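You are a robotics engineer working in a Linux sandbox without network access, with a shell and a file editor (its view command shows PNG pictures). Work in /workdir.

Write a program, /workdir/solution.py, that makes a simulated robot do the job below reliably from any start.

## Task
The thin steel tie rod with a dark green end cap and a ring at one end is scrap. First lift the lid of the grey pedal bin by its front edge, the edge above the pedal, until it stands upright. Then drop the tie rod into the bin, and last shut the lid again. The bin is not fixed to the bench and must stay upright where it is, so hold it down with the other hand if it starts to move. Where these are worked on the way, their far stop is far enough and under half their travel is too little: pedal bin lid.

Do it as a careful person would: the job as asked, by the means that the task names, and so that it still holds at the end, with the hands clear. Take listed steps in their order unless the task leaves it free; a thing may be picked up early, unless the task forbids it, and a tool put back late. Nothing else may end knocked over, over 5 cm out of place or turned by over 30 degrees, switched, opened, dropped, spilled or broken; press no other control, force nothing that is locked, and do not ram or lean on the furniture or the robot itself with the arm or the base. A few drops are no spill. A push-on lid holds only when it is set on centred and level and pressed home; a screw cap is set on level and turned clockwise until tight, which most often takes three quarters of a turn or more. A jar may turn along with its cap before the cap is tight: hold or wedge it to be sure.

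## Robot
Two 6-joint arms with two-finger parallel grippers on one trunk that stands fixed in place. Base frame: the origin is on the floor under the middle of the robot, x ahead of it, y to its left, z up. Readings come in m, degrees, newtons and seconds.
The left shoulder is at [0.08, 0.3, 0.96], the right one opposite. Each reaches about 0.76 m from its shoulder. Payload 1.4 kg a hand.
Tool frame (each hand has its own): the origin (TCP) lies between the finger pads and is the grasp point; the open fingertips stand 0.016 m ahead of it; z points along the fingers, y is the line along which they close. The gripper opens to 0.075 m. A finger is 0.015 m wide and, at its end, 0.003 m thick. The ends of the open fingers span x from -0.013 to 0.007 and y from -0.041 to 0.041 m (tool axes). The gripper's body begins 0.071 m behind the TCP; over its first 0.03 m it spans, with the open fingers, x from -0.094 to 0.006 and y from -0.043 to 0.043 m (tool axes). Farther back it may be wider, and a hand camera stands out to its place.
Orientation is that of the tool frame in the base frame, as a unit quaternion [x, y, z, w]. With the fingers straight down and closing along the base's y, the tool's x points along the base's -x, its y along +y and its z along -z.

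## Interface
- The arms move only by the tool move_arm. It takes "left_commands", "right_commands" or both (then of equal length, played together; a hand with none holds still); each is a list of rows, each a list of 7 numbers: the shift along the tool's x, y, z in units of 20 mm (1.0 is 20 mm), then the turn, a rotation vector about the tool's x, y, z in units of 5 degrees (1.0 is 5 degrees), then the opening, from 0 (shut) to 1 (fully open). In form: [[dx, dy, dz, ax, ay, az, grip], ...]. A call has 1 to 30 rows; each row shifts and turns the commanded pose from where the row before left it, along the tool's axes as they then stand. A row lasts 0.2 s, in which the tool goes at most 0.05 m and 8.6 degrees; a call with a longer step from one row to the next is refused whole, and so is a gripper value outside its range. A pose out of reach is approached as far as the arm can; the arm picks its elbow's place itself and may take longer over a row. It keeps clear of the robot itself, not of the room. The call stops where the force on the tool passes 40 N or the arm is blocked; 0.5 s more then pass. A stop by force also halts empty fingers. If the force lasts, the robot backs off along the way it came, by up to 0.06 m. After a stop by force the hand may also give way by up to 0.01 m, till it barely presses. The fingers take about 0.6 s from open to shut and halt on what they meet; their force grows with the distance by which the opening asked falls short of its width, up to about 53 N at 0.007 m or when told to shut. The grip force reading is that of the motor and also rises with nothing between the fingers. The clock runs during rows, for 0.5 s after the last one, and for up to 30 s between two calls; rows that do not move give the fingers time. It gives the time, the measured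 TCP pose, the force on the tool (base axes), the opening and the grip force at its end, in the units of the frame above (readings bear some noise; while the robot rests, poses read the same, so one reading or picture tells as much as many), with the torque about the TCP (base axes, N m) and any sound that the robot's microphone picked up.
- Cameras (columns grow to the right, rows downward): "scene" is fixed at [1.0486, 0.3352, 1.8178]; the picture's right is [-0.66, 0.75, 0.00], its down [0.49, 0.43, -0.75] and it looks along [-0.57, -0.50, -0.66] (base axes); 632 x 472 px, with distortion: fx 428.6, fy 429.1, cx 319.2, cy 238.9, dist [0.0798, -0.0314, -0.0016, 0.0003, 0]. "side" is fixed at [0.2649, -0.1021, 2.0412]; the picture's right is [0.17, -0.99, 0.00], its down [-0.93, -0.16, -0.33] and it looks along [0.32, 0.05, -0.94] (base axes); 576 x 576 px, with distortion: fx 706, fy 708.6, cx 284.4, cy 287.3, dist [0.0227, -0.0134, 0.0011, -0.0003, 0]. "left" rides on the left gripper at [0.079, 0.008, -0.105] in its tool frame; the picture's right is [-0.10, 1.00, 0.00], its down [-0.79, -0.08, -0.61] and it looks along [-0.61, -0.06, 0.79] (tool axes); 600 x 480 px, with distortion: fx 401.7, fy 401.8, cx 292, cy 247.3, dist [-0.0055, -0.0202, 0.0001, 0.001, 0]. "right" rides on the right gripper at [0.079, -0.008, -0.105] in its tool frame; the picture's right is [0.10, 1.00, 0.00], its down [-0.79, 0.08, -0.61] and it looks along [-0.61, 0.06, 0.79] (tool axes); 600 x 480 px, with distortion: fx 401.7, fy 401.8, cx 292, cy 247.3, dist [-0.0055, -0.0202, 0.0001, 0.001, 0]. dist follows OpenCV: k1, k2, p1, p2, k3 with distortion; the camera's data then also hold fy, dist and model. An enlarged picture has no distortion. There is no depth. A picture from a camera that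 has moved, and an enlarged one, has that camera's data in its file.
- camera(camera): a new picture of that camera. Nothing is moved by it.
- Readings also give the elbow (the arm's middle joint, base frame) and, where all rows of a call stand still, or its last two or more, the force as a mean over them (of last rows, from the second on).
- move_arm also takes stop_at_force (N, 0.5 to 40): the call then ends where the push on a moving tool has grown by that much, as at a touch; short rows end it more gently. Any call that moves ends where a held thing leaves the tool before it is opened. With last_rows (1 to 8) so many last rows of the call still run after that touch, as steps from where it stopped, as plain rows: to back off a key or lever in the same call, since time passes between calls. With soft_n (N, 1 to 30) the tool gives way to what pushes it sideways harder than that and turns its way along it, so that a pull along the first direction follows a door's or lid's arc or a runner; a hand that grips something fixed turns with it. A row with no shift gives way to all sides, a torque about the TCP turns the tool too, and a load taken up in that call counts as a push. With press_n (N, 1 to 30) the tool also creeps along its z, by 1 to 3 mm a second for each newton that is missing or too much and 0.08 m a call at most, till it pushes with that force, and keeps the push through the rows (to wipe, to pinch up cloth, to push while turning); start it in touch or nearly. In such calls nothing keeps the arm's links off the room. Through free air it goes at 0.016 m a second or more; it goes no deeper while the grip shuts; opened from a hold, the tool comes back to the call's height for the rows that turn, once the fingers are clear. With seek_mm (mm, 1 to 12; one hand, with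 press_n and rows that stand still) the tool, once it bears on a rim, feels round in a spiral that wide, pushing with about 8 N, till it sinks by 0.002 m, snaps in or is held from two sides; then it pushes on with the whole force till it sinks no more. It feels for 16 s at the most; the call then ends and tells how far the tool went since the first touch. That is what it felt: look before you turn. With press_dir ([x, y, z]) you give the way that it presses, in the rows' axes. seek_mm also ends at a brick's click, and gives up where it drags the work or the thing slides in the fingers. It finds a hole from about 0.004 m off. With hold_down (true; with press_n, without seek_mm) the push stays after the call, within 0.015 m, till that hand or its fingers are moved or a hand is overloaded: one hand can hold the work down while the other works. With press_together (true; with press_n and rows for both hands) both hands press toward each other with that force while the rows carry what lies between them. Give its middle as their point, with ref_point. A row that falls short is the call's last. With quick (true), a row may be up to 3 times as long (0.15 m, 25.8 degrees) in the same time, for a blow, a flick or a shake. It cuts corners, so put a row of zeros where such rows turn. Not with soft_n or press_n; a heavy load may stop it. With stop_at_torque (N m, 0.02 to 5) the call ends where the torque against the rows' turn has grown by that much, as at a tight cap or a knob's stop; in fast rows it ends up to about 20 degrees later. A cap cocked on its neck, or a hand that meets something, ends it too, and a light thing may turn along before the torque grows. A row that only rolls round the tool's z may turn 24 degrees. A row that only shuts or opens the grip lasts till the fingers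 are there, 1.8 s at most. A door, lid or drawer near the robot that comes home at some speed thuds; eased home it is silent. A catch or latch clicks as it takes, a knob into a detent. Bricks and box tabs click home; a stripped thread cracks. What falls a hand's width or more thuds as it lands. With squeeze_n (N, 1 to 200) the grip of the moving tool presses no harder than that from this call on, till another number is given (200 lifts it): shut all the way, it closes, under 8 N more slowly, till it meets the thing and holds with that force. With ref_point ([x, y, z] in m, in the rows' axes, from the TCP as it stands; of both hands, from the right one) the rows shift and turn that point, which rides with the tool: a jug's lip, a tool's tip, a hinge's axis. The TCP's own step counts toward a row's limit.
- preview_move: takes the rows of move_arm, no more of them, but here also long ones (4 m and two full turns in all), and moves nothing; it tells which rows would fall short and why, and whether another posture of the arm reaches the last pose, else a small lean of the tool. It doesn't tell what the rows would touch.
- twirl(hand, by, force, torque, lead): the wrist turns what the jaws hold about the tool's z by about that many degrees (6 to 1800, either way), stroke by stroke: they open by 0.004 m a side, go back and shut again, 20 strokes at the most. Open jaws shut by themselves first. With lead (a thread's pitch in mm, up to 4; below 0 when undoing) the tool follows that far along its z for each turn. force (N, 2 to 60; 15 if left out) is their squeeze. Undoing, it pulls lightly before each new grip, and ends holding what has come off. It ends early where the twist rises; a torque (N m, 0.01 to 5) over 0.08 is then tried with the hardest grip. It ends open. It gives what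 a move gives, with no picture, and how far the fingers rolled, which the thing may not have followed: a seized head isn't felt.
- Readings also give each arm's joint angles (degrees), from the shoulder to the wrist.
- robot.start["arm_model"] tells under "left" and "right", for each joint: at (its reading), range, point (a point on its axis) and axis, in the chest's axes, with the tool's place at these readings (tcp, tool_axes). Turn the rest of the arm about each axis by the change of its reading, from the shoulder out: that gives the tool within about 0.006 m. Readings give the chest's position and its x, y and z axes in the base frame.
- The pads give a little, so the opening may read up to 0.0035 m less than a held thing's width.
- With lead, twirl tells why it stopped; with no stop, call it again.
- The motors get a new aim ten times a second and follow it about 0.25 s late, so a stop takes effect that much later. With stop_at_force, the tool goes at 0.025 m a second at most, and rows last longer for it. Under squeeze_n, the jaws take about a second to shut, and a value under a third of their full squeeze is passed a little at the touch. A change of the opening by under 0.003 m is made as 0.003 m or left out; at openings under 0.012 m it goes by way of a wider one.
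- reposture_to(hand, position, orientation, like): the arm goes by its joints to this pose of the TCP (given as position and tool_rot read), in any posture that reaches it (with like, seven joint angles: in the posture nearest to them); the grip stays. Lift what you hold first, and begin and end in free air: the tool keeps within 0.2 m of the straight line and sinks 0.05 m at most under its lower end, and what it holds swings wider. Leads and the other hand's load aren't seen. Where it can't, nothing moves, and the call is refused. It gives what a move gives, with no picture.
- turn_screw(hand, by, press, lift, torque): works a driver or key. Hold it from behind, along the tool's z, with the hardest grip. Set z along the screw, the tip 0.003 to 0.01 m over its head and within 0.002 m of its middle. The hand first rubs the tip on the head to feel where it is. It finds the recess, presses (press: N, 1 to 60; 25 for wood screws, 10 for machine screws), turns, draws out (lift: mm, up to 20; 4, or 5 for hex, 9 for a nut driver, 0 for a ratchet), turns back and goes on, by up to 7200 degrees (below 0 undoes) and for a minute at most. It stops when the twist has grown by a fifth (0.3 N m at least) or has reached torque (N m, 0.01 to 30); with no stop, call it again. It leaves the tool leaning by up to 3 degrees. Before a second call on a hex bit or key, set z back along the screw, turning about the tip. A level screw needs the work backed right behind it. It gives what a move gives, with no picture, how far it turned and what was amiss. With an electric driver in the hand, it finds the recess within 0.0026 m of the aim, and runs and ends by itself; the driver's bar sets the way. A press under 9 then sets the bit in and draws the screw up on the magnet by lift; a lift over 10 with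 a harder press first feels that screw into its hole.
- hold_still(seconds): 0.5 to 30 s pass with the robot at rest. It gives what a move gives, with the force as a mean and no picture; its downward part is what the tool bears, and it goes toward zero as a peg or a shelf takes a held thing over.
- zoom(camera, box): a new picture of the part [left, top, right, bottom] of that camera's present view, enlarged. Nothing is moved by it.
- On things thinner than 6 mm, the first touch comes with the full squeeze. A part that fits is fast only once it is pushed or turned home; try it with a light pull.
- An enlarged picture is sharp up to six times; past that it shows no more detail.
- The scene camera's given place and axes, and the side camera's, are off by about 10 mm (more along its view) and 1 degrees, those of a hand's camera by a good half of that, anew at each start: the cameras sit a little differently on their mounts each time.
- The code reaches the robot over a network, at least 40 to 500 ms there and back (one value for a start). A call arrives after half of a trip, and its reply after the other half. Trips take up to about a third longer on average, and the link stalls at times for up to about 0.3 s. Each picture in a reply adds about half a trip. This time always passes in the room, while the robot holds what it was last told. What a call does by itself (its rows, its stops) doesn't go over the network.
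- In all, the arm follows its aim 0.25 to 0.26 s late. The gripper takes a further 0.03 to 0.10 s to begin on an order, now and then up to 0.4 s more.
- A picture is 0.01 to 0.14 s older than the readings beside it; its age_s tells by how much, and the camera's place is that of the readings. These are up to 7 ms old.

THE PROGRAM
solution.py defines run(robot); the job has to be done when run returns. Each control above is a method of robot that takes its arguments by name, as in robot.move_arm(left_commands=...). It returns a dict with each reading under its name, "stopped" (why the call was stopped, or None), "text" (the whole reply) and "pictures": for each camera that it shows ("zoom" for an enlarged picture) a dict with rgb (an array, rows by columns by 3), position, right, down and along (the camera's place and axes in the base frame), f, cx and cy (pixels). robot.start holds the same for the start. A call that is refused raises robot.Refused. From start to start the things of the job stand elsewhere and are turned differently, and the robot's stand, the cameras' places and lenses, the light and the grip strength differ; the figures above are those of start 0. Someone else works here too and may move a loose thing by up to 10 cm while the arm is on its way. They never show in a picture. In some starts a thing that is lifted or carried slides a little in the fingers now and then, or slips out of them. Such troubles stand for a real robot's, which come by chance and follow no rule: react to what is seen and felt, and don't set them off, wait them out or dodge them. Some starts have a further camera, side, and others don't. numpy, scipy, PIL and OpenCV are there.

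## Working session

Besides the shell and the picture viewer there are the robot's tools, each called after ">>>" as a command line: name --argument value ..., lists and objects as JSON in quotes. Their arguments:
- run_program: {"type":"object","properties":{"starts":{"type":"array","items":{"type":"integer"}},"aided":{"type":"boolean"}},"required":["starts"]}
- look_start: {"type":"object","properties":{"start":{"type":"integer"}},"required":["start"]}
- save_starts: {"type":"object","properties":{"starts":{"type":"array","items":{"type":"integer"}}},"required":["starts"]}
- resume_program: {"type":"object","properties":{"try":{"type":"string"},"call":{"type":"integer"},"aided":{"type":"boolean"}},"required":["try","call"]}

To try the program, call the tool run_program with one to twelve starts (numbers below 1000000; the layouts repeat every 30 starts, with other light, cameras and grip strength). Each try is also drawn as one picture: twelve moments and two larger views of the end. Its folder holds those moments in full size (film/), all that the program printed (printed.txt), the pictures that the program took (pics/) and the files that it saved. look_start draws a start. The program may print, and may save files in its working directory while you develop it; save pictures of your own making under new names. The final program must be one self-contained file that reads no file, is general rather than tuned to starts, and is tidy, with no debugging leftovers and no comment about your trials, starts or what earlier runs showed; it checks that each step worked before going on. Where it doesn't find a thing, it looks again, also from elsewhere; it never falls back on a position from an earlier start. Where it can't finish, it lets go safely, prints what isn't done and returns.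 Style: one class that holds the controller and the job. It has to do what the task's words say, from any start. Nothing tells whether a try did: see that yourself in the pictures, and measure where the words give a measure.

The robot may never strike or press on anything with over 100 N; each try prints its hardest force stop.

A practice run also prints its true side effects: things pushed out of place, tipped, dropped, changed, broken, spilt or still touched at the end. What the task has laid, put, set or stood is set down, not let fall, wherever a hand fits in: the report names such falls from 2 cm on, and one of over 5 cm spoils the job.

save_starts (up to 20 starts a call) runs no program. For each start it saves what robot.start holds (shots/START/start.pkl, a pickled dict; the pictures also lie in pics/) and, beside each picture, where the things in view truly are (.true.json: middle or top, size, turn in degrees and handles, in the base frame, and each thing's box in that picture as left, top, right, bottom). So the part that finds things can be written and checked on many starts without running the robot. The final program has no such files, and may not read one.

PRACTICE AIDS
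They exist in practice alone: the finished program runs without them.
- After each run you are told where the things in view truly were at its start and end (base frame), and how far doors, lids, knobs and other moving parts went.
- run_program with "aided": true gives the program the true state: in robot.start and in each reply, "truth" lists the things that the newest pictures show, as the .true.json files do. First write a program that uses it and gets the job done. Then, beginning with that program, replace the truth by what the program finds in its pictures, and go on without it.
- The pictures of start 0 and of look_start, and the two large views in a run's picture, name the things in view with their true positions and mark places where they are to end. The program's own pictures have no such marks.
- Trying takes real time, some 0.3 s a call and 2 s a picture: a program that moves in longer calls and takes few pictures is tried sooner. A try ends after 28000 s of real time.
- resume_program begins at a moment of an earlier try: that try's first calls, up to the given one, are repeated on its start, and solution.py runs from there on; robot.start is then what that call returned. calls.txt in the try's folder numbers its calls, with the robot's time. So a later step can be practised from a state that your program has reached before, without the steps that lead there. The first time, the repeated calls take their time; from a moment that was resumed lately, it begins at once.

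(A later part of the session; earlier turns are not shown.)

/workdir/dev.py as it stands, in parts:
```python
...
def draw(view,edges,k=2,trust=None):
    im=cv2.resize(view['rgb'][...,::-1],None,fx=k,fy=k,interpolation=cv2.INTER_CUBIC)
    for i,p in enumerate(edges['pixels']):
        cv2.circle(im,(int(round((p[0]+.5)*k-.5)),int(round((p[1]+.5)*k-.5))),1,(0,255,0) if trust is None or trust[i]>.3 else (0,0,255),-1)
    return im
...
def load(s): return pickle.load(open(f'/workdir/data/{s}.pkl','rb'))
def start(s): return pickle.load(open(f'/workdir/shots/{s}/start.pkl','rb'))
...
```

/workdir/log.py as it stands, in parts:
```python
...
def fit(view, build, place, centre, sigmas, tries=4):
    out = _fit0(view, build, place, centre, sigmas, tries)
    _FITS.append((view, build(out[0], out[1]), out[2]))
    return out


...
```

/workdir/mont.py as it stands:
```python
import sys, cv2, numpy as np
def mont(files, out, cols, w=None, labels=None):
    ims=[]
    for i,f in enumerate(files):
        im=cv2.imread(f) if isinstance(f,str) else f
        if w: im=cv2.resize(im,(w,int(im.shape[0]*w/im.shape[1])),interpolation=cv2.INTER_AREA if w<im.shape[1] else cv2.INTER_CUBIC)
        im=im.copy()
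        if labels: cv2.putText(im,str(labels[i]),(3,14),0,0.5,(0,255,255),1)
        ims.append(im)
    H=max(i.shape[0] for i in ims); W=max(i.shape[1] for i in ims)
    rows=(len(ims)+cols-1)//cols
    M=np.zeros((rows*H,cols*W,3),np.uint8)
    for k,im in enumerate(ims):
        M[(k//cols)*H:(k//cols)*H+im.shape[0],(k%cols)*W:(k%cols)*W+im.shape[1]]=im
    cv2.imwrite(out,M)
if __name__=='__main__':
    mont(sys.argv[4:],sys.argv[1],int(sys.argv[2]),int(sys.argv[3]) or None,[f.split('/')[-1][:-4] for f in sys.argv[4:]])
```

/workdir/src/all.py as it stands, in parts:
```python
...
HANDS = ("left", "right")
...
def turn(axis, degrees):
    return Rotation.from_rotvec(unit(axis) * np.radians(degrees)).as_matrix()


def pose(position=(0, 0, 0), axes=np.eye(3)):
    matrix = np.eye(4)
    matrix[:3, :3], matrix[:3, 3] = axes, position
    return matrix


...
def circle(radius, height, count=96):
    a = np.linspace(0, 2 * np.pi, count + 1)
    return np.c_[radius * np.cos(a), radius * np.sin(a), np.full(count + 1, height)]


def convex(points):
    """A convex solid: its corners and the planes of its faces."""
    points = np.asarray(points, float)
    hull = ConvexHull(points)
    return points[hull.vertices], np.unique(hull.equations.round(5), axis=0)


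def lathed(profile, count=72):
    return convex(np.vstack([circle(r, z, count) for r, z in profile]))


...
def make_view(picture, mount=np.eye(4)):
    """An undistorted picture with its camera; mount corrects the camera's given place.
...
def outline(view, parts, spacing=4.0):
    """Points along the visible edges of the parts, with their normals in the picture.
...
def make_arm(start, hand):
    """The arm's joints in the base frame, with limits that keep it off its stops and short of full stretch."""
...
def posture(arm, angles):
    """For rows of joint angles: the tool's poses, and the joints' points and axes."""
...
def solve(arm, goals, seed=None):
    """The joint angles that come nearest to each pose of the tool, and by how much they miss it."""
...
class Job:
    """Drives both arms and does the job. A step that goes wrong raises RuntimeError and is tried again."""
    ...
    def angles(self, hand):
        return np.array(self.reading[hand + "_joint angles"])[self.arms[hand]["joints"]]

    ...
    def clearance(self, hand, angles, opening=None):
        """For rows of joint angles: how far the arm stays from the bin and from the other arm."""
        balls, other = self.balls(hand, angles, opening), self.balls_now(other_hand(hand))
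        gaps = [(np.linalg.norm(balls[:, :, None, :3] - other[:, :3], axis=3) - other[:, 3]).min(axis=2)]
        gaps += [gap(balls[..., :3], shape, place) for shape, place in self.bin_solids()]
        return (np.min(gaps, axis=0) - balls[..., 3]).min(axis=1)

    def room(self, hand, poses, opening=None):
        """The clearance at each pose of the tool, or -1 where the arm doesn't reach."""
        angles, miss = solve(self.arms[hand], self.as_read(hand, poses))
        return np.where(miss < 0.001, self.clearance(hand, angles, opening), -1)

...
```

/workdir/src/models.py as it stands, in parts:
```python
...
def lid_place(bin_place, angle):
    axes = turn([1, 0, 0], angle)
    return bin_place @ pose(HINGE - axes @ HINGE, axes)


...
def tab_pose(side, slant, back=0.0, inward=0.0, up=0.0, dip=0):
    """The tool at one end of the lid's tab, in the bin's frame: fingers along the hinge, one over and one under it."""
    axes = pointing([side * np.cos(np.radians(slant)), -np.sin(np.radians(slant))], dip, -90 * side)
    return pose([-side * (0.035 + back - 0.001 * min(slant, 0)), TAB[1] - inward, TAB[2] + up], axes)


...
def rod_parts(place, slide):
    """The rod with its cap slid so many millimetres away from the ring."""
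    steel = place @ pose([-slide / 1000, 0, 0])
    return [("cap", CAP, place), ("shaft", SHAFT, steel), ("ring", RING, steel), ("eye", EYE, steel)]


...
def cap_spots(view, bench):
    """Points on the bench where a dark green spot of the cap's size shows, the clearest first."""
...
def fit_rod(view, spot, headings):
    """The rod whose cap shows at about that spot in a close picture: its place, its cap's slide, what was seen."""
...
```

```bash
cd /workdir/runs; ls 008_start23/pics | head -40; python3 ../mont.py /tmp/m.png 3 0 008_start23/fit_040_look_over.jpg 008_start23/fit_043_sight_rod.jpg 008_start23/fit_048_sight_rod.jpg 008_start25/fit_040_look_over.jpg 008_start25/fit_043_sight_rod.jpg 008_start25/fit_048_sight_rod.jpg
```

```text
000_left.json
000_left.png
000_right.json
000_right.png
000_scene.json
000_scene.png
000_side.json
000_side.png
001_scene.json
001_scene.png
002_zoom.json
002_zoom.png
003_side.json
003_side.png
005_zoom.json
005_zoom.png
008_zoom.json
008_zoom.png
009_right.json
009_right.png
011_right.json
011_right.png
015_right.json
015_right.png
023_zoom.json
023_zoom.png
024_zoom.json
024_zoom.png
026_zoom.json
026_zoom.png
027_zoom.json
027_zoom.png
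030_zoom.json
030_zoom.png
032_zoom.json
032_zoom.png
033_scene.json
033_scene.png
034_zoom.json
034_zoom.png
```

View /tmp/m.png

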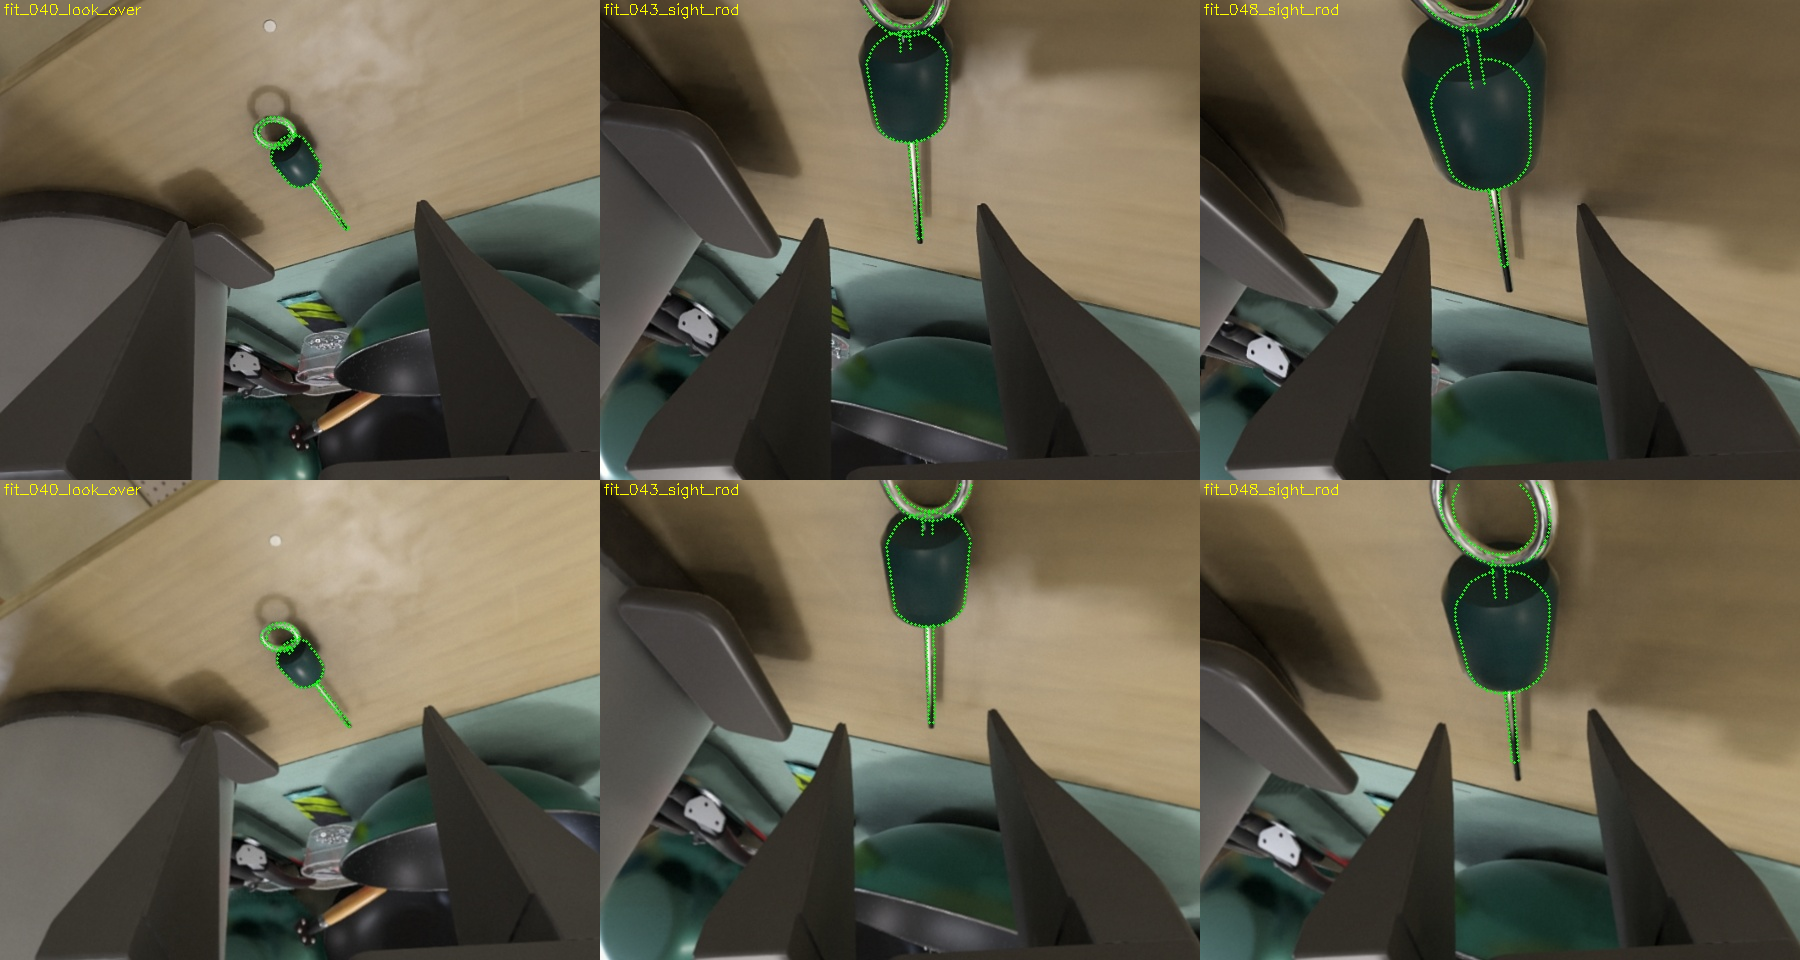

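```bash
cd /workdir; cat runs/008_start23/pics/009_right.json | head -c 900; echo; sed -n 36,50p runs/008_start23/calls.txt | cut -c1-200; ls runs/008_start23/pics | grep left | grep png | tr '\n' ' '; python3 - <<'EOF'
import json,glob
for f in glob.glob('/workdir/shots/0/pics/*side*.true.json')+glob.glob('/workdir/shots/0/*side*.true.json'):
    for t in json.load(open(f)) if isinstance(json.load(open(f)),list) else json.load(open(f)).get('things',[]):
        if 'tie' in t['name']: print(t)
EOF
```

```text
{"position": [0.2842, -0.1295, 1.204], "right": [-0.2039, -0.0223, -0.9788], "down": [-0.3055, 0.9513, 0.042], "along": [0.9301, 0.3076, -0.2008], "f": 401.7, "cx": 292.0, "cy": 247.3, "fy": 401.8, "dist": [-0.0055, -0.0202, 0.0001, 0.001, 0], "model": "radial", "age_s": 0.039}
36 67.9 s camera
37 70.0 s move_arm
38 73.9 s move_arm
39 74.0 s camera
40 74.3 s zoom
41 78.0 s move_arm
42 78.1 s camera
43 81.5 s move_arm
44 81.6 s camera
45 83.7 s move_arm
46 83.8 s camera
47 85.9 s move_arm
48 89.8 s move_arm
49 90.0 s camera
50 90.2 s zoom
000_left.png 036_left.png 039_left.png 043_left.png 050_left.png 053_left.png 055_left.png 062_left.png 065_left.png 069_left.png 076_left.png 079_left.png 082_left.png 089_left.png 092_left.png 094_left.png 101_left.png 104_left.png 106_left.png {'name': 'handle tie rod', 'centre': [0.572, 0.043, 0.764], 'size': [0.031, 0.006, 0.146], 'yaw': -90.0, 'tilt': 89, 'foot_top_z': [0.757, 0.77], 'box': [222, 308, 244, 382]}
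{'name': 'tie rod end cap', 'centre': [0.545, 0.043, 0.764], 'moves': 'slides', 'axis': [1.0, 0.0, -0.02], 'now': 0.0002, 'shut_open': [0.0, 0.08], 'box': [224, 349, 241, 369]}
```

```bash
cd /workdir; cat >> dev.py <<'EOF'
def runpic(folder,name):
    d=json.load(open(f'/workdir/runs/{folder}/pics/{name}.json')); d['rgb']=cv2.imread(f'/workdir/runs/{folder}/pics/{name}.png')[...,::-1].copy(); return d
EOF
cat > t24.py <<'EOF'
from dev import *
ims=[]
for f,n in (('008_start23','039_left'),('008_start23','043_left'),('008_start25',None),('007_start0',None)):
    names=[n] if n else sorted(g.split('/')[-1][:-4] for g in glob.glob(f'runs/{f}/pics/*_left.png'))[2:4]
    for n in names:
        im=runpic(f,n)['rgb'][...,::-1]
        im=np.clip((im/255.)**0.6*255,0,255).astype(np.uint8)
        ims.append(cv2.resize(im[0:320,170:430],None,fx=2,fy=2,interpolation=cv2.INTER_CUBIC))
mont(ims,'/tmp/m.png',3)
EOF
python3 t24.py
```

```text
(no output)
```

View /tmp/m.png

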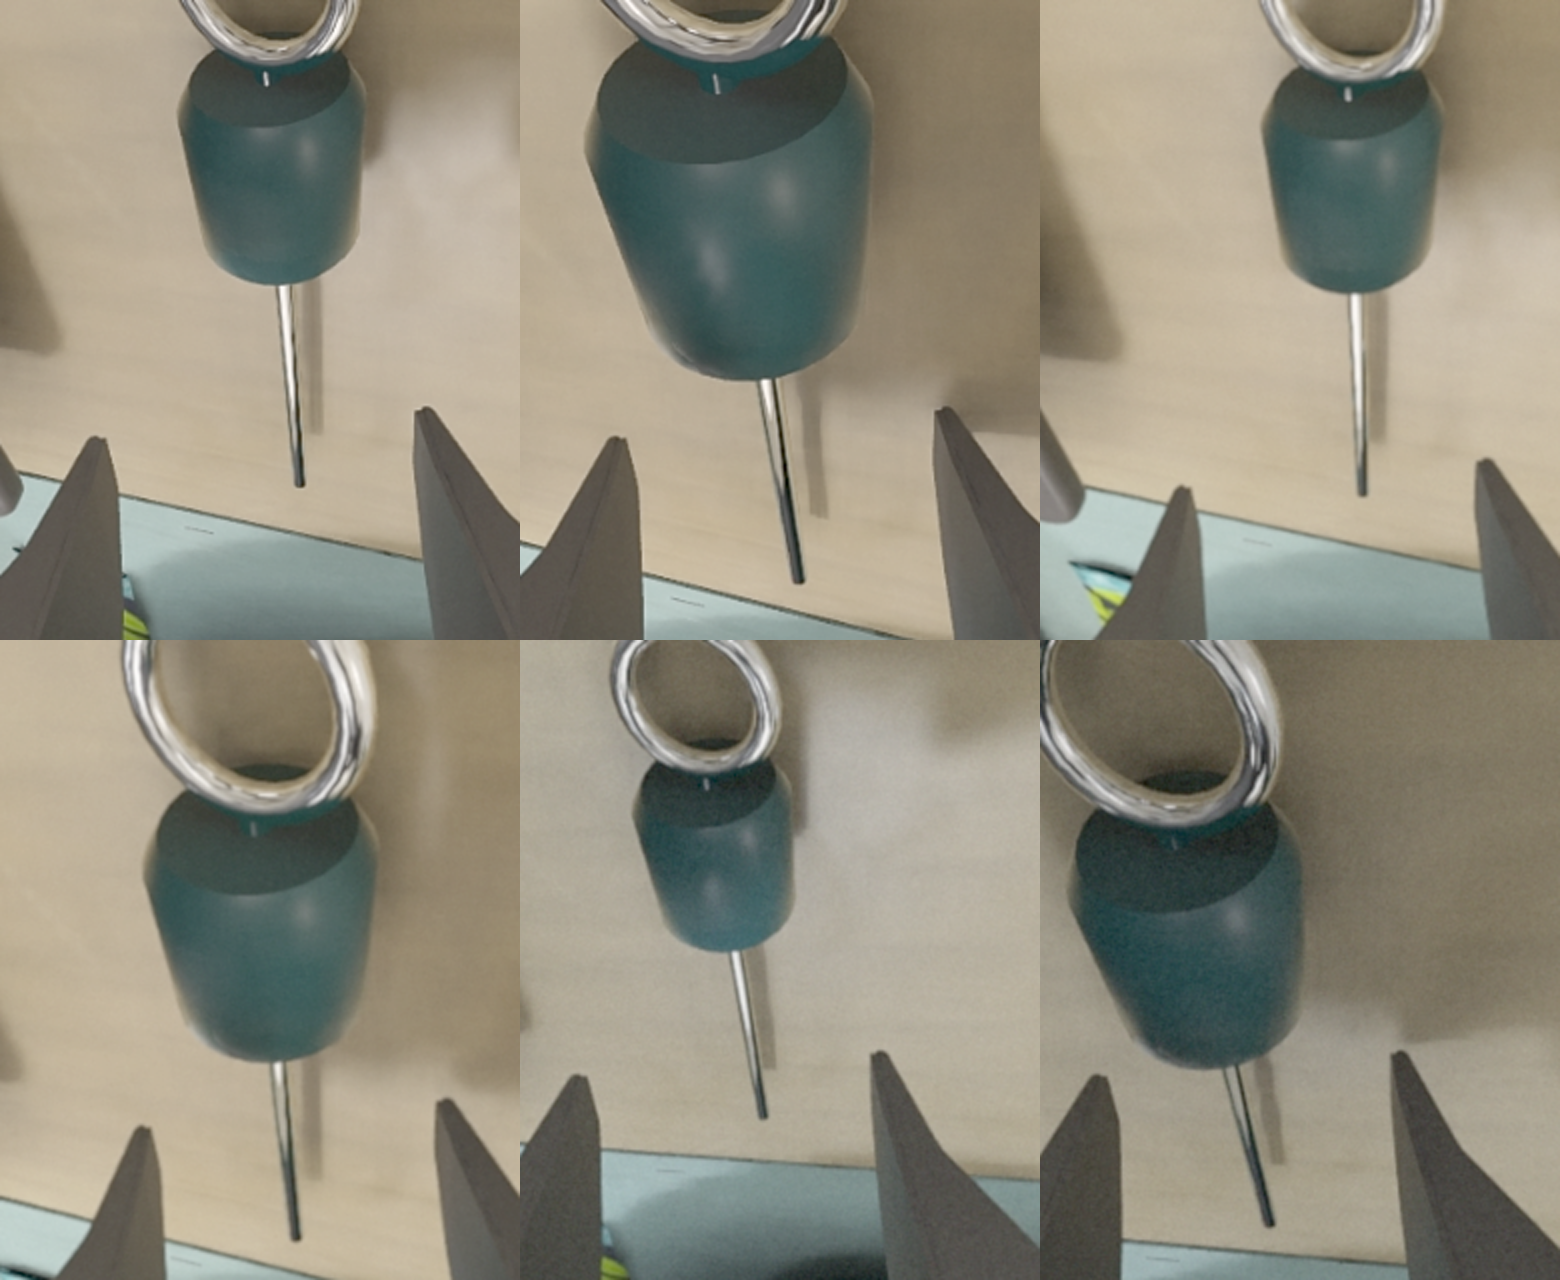

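```bash
cd /workdir; cat >> dev.py <<'EOF'
class Fake:
    class Refused(Exception): pass
    def __init__(s,st):
        s.start=st; s.r={k:v for k,v in st.items() if k not in('pictures',)}; s.arms={h:make_arm(st,h) for h in HANDS}
        s.T={h:pose(st[h+'_position'],Rotation.from_quat(st[h+'_tool_rot']).as_matrix()) for h in HANDS}; s.trace={h:[] for h in HANDS}; s.rows=0
    def move_arm(s,**kw):
        s.r=dict(s.r)
        for h in HANDS:
            a=s.arms[h]
            for row in kw.get(h+'_commands',[]):
                s.T[h]=s.T[h]@pose(np.array(row[:3])*.02,Rotation.from_rotvec(np.array(row[3:6])*5,degrees=True).as_matrix()); s.rows+=1
                s.trace[h].append(s.T[h]); s.r[h+'_grip_width']=row[6]*.075
            if kw.get(h+'_commands'):
                q=np.array(s.r[h+'_joint angles'],float); q[a['joints']]=solve(a,s.T[h][None])[0][0]
                s.r[h+'_joint angles']=q; s.r[h+'_position']=s.T[h][:3,3]; s.r[h+'_tool_rot']=Rotation.from_matrix(s.T[h][:3,:3]).as_quat()
        s.r['stopped']=None; return s.r
def fakejob(s,binxy,hd=0,lid=0):
    fm=Job.fit_mount; Job.fit_mount=lambda *a:(1,np.eye(4))
    j=Job(Fake(start(s))); Job.fit_mount=fm
    j.bin=pose([*binxy,.75],turn([0,0,1],hd)); j.lid=lid; return j
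EOF
cat > t25.py <<'EOF'
from dev import *
j=fakejob(2,(.605,-.1475))
h='right'; a=j.arms[h]; print(a['low'],a['high'],j.angles(h))
looks=[lid_place(j.bin,0)@tab_pose(1,sl,b,.06,.07,10) for b,sl in product((.16,.13,.1),(20,10,0))]
print(j.room(h,looks)); print(solve(a,np.array(looks))[0].round())
g=looks[np.argmax(np.minimum(j.room(h,looks),.05))]
ends=np.vstack([j.angles(h),solve(a,g[None])[0][0]])
path=np.linspace(*ends,16)
print(np.c_[path.round(),posture(a,path)[0][:,:3,3],j.clearance(h,path)])
EOF
python3 t25.py
```

```text
[-143.      -83.       27.7611  -83.        7.     -113.    ] [168. 113. 170.  83. 173. 113.] [ 0.1 26.8 93.3 59.8 89.8 -0.2]
[0.0748 0.0752 0.0755 0.0491 0.0494 0.0496 0.0287 0.0287 0.0287]
[[ 57.  14.  83.  32. 164. -52.]
 [ 57.   5.  97.  12. 155. -68.]
 [ 56.  -2. 106.   3. 145. -76.]
 [ 54.  16.  82.  24. 161. -59.]
 [ 53.   8.  94.   9. 152. -71.]
 [ 52.   1. 103.   1. 141. -78.]
 [ 50.  20.  78.  20. 158. -64.]
 [ 50.  12.  90.   7. 148. -73.]
 [ 48.   5.  99.   0. 137. -79.]]
[[  0.      27.      93.      60.      90.      -0.       0.3977  -0.2989   0.8845   0.0334]
 [  4.      26.      93.      58.      95.      -4.       0.4106  -0.2925   0.8915   0.0114]
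 [  8.      25.      92.      56.     100.      -7.       0.4239  -0.2843   0.901   -0.0067]
 [ 12.      24.      91.      54.     105.     -11.       0.4369  -0.2739   0.9131  -0.0195]
 [ 15.      23.      91.      52.     110.     -14.       0.4491  -0.2614   0.9275  -0.0284]
 [ 19.      22.      90.      50.     114.     -18.       0.4598  -0.2469   0.9442  -0.0261]
 [ 23.      22.      89.      49.     119.     -21.       0.4685  -0.2306   0.9628  -0.0257]
 [ 27.      21.      89.      47.     124.     -25.       0.4747  -0.2128   0.9832  -0.0218]
 [ 31.      20.      88.      45.     129.     -28.       0.4781  -0.1938   1.0051  -0.029 ]
 [ 34.      19.      87.      43.     134.     -32.       0.4783  -0.1742   1.0282  -0.03  ]
 [ 38.      18.      87.      41.     139.     -35.       0.4752  -0.1544   1.052   -0.0221]
 [ 42.      17.      86.      39.     144.     -38.       0.4686  -0.1349   1.0764  -0.0153]
 [ 46.      16.      85.      37.     149.     -42.       0.4586  -0.1161   1.1009   0.0134]
 [ 50.      15.      85.      36.     154.     -45.       0.4454  -0.0986   1.1252   0.0369]
 [ 53.      14.      84.      34.     159.     -49.       0.4291  -0.0828   1.149    0.0547]
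 [ 57.      14.      83.      32.     164.     -52.       0.41    -0.069    1.172    0.0748]]
```

```bash
cd /workdir; cat > t26.py <<'EOF'
from dev import *
def shrunk(p,k):
    p=dict(p); p['rgb']=cv2.resize(p['rgb'],None,fx=1/k,fy=1/k,interpolation=cv2.INTER_AREA)
    for n in('f','fy'): p[n]/=k
    for n in('cx','cy'): p[n]=(p[n]+.5)/k-.5
    return p
ims=[]
for f,cap in (('008_start23',(.545,.093)),('008_start25',(.545,.093)),('008_start26',(.545,.093)),('007_start0',(.545,.043))):
    for n in sorted(g.split('/')[-1][:-4] for g in glob.glob(f'runs/{f}/pics/*_left.png'))[1:4]:
        out=[]
        for k in (1,1.5,2):
            v=make_view(shrunk(runpic(f,n),k))
            near=np.array([*cap,.764])
            sp=[s for s in cap_spots(v,.75) if np.linalg.norm(s-near)<.04][0]
            pl,sl,seen=fit_rod(v,sp,[-8,0,8])
            out.append(f"{np.round(1000*(pl[:3,3]-near)).astype(int)} sl{sl:.0f} "+' '.join(f'{seen.get(n,0):.2f}' for n in('all','cap','shaft')))
            if k==2: ims.append(draw(v,outline(v,rod_parts(pl,sl),3),k=3)[:480,250:650])
        print(f[-7:],n,' | '.join(out))
mont(ims,'/tmp/m.png',6,260)
EOF
python3 t26.py
```

```text
start23 036_left [ 3 -4 -3] sl0 0.76 0.80 0.77 | [ 4 -5 -3] sl0 0.81 0.88 0.79 | [ 4 -5 -3] sl0 0.82 0.94 0.73
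start23 039_left [1 4 0] sl2 0.64 0.51 0.68 | [ 2  4 -1] sl2 0.68 0.53 0.72 | [ 3  3 -2] sl2 0.74 0.62 0.78
start23 043_left [4 3 1] sl4 0.57 0.28 0.65 | [5 3 0] sl5 0.56 0.32 0.67 | [5 3 0] sl4 0.61 0.41 0.71
start25 038_left [ 32 -10  -3] sl1 0.68 0.79 0.74 | [ 32 -10  -3] sl-0 0.78 0.88 0.80 | [ 32 -10  -3] sl-1 0.78 0.91 0.70
start25 041_left [17  7  2] sl2 0.60 0.50 0.63 | [21  6 -2] sl3 0.62 0.53 0.57 | [20  6 -1] sl3 0.74 0.64 0.71
start25 045_left [27  3 -3] sl9 0.50 0.24 0.58 | [28  5  3] sl15 0.50 0.22 0.49 | [28  5  3] sl15 0.55 0.28 0.47
start26 036_left [-15   4  -7] sl-3 0.61 0.62 0.56 | [-14   5   0] sl-1 0.62 0.48 0.64 | [-14   5   0] sl-1 0.63 0.49 0.54
start26 039_left [-1  2 -6] sl-2 0.74 0.79 0.62 | [ 0  2 -7] sl-2 0.72 0.81 0.58 | [-1  2 -7] sl-2 0.77 0.79 0.67
start26 043_left [ 2  2 -3] sl-1 0.68 0.70 0.62 | [ 3  2 -5] sl-2 0.73 0.73 0.70 | [ 3  2 -5] sl-2 0.76 0.78 0.75
_start0 036_left [-1 -5 -6] sl-1 0.73 0.81 0.69 | [-1 -5 -4] sl-1 0.72 0.77 0.69 | [-1 -3 -2] sl-0 0.71 0.73 0.66
_start0 039_left [ 8 -6 -1] sl-0 0.67 0.66 0.64 | [ 9 -6 -3] sl0 0.73 0.75 0.69 | [ 9 -6 -3] sl0 0.76 0.86 0.66
_start0 043_left [ 5 -6  5] sl-1 0.68 0.67 0.65 | [12 -7  0] sl2 0.65 0.51 0.74 | [12 -7 -1] sl2 0.68 0.61 0.75
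```

View /tmp/m.png

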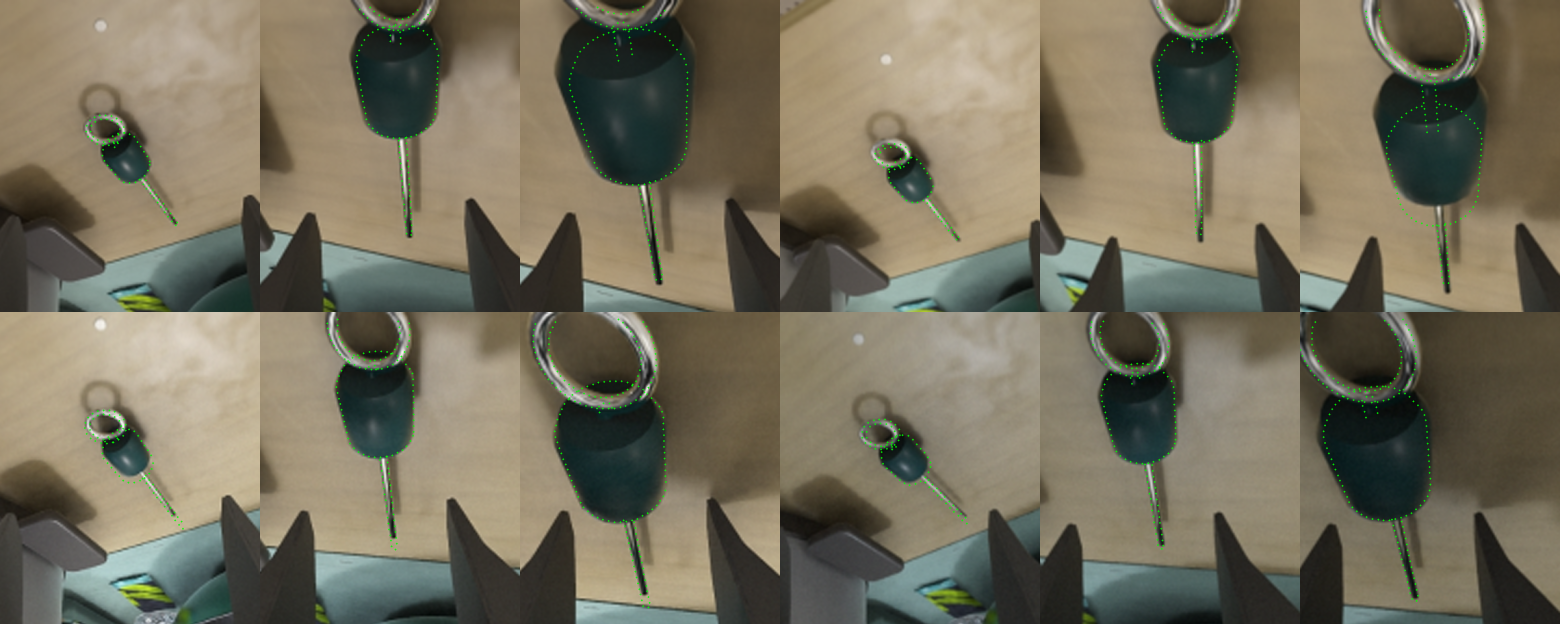

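```bash
cd /workdir; cat > t27.py <<'EOF'
from dev import *
from scipy.optimize import least_squares
from scipy.spatial import cKDTree
def shape(p):
    r0,x0,r1,x1,r2,x2,r3,x3,rc,ro,ri,tip=p/1000
    cap=convex(lathed([(r0,x0),(r1,x1),(r2,x2),(r3,x3)],24)[0][:,::-1])
    return cap,convex(lathed([(0.0016,-0.018),(0.0016,tip)],12)[0][:,::-1]),circle(ro,0,32)-[rc,0,0],circle(ri,0,32)-[rc,0,0]
def parts(sh,pl): return [(n,s,pl) for n,s in zip(('cap','shaft','ring','eye'),sh)]
p=np.array([11.5,-15.5,14.2,-11.2,13.8,12.8,11.3,15.5,31,13.6,10.3,100.])
items=[]
for f,cap in (('008_start23',(.545,.093)),('008_start25',(.545,.093)),('008_start26',(.545,.093)),('007_start0',(.545,.043))):
    for n in sorted(g.split('/')[-1][:-4] for g in glob.glob(f'runs/{f}/pics/*_left.png'))[1:4]:
        v=make_view(runpic(f,n)); near=np.array([*cap,.764])
        sp=[s for s in cap_spots(v,.75) if np.linalg.norm(s-near)<.04][0]
        pl,sl,seen=fit_rod(v,sp,[-8,0,8])
        pl=pl@pose([-sl/1500,0,0])
        sh=shape(p)
        pl,_,seen=fit(v,lambda pl,_:[q for q in parts(sh,pl) if q[0] in('cap','shaft')],pl,pl[:3,3],[.004,.004,.008,.1,1,2,0],tries=8)
        items.append([v,pl])
pickle.dump(items,open('roditems.pkl','wb'))
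mont([draw(v,outline(v,parts(sh,pl),4),k=1.5)[:480,250:650] for v,pl in items],'/tmp/m.png',6,260)
EOF
python3 t27.py
```

```text
(no output)
```

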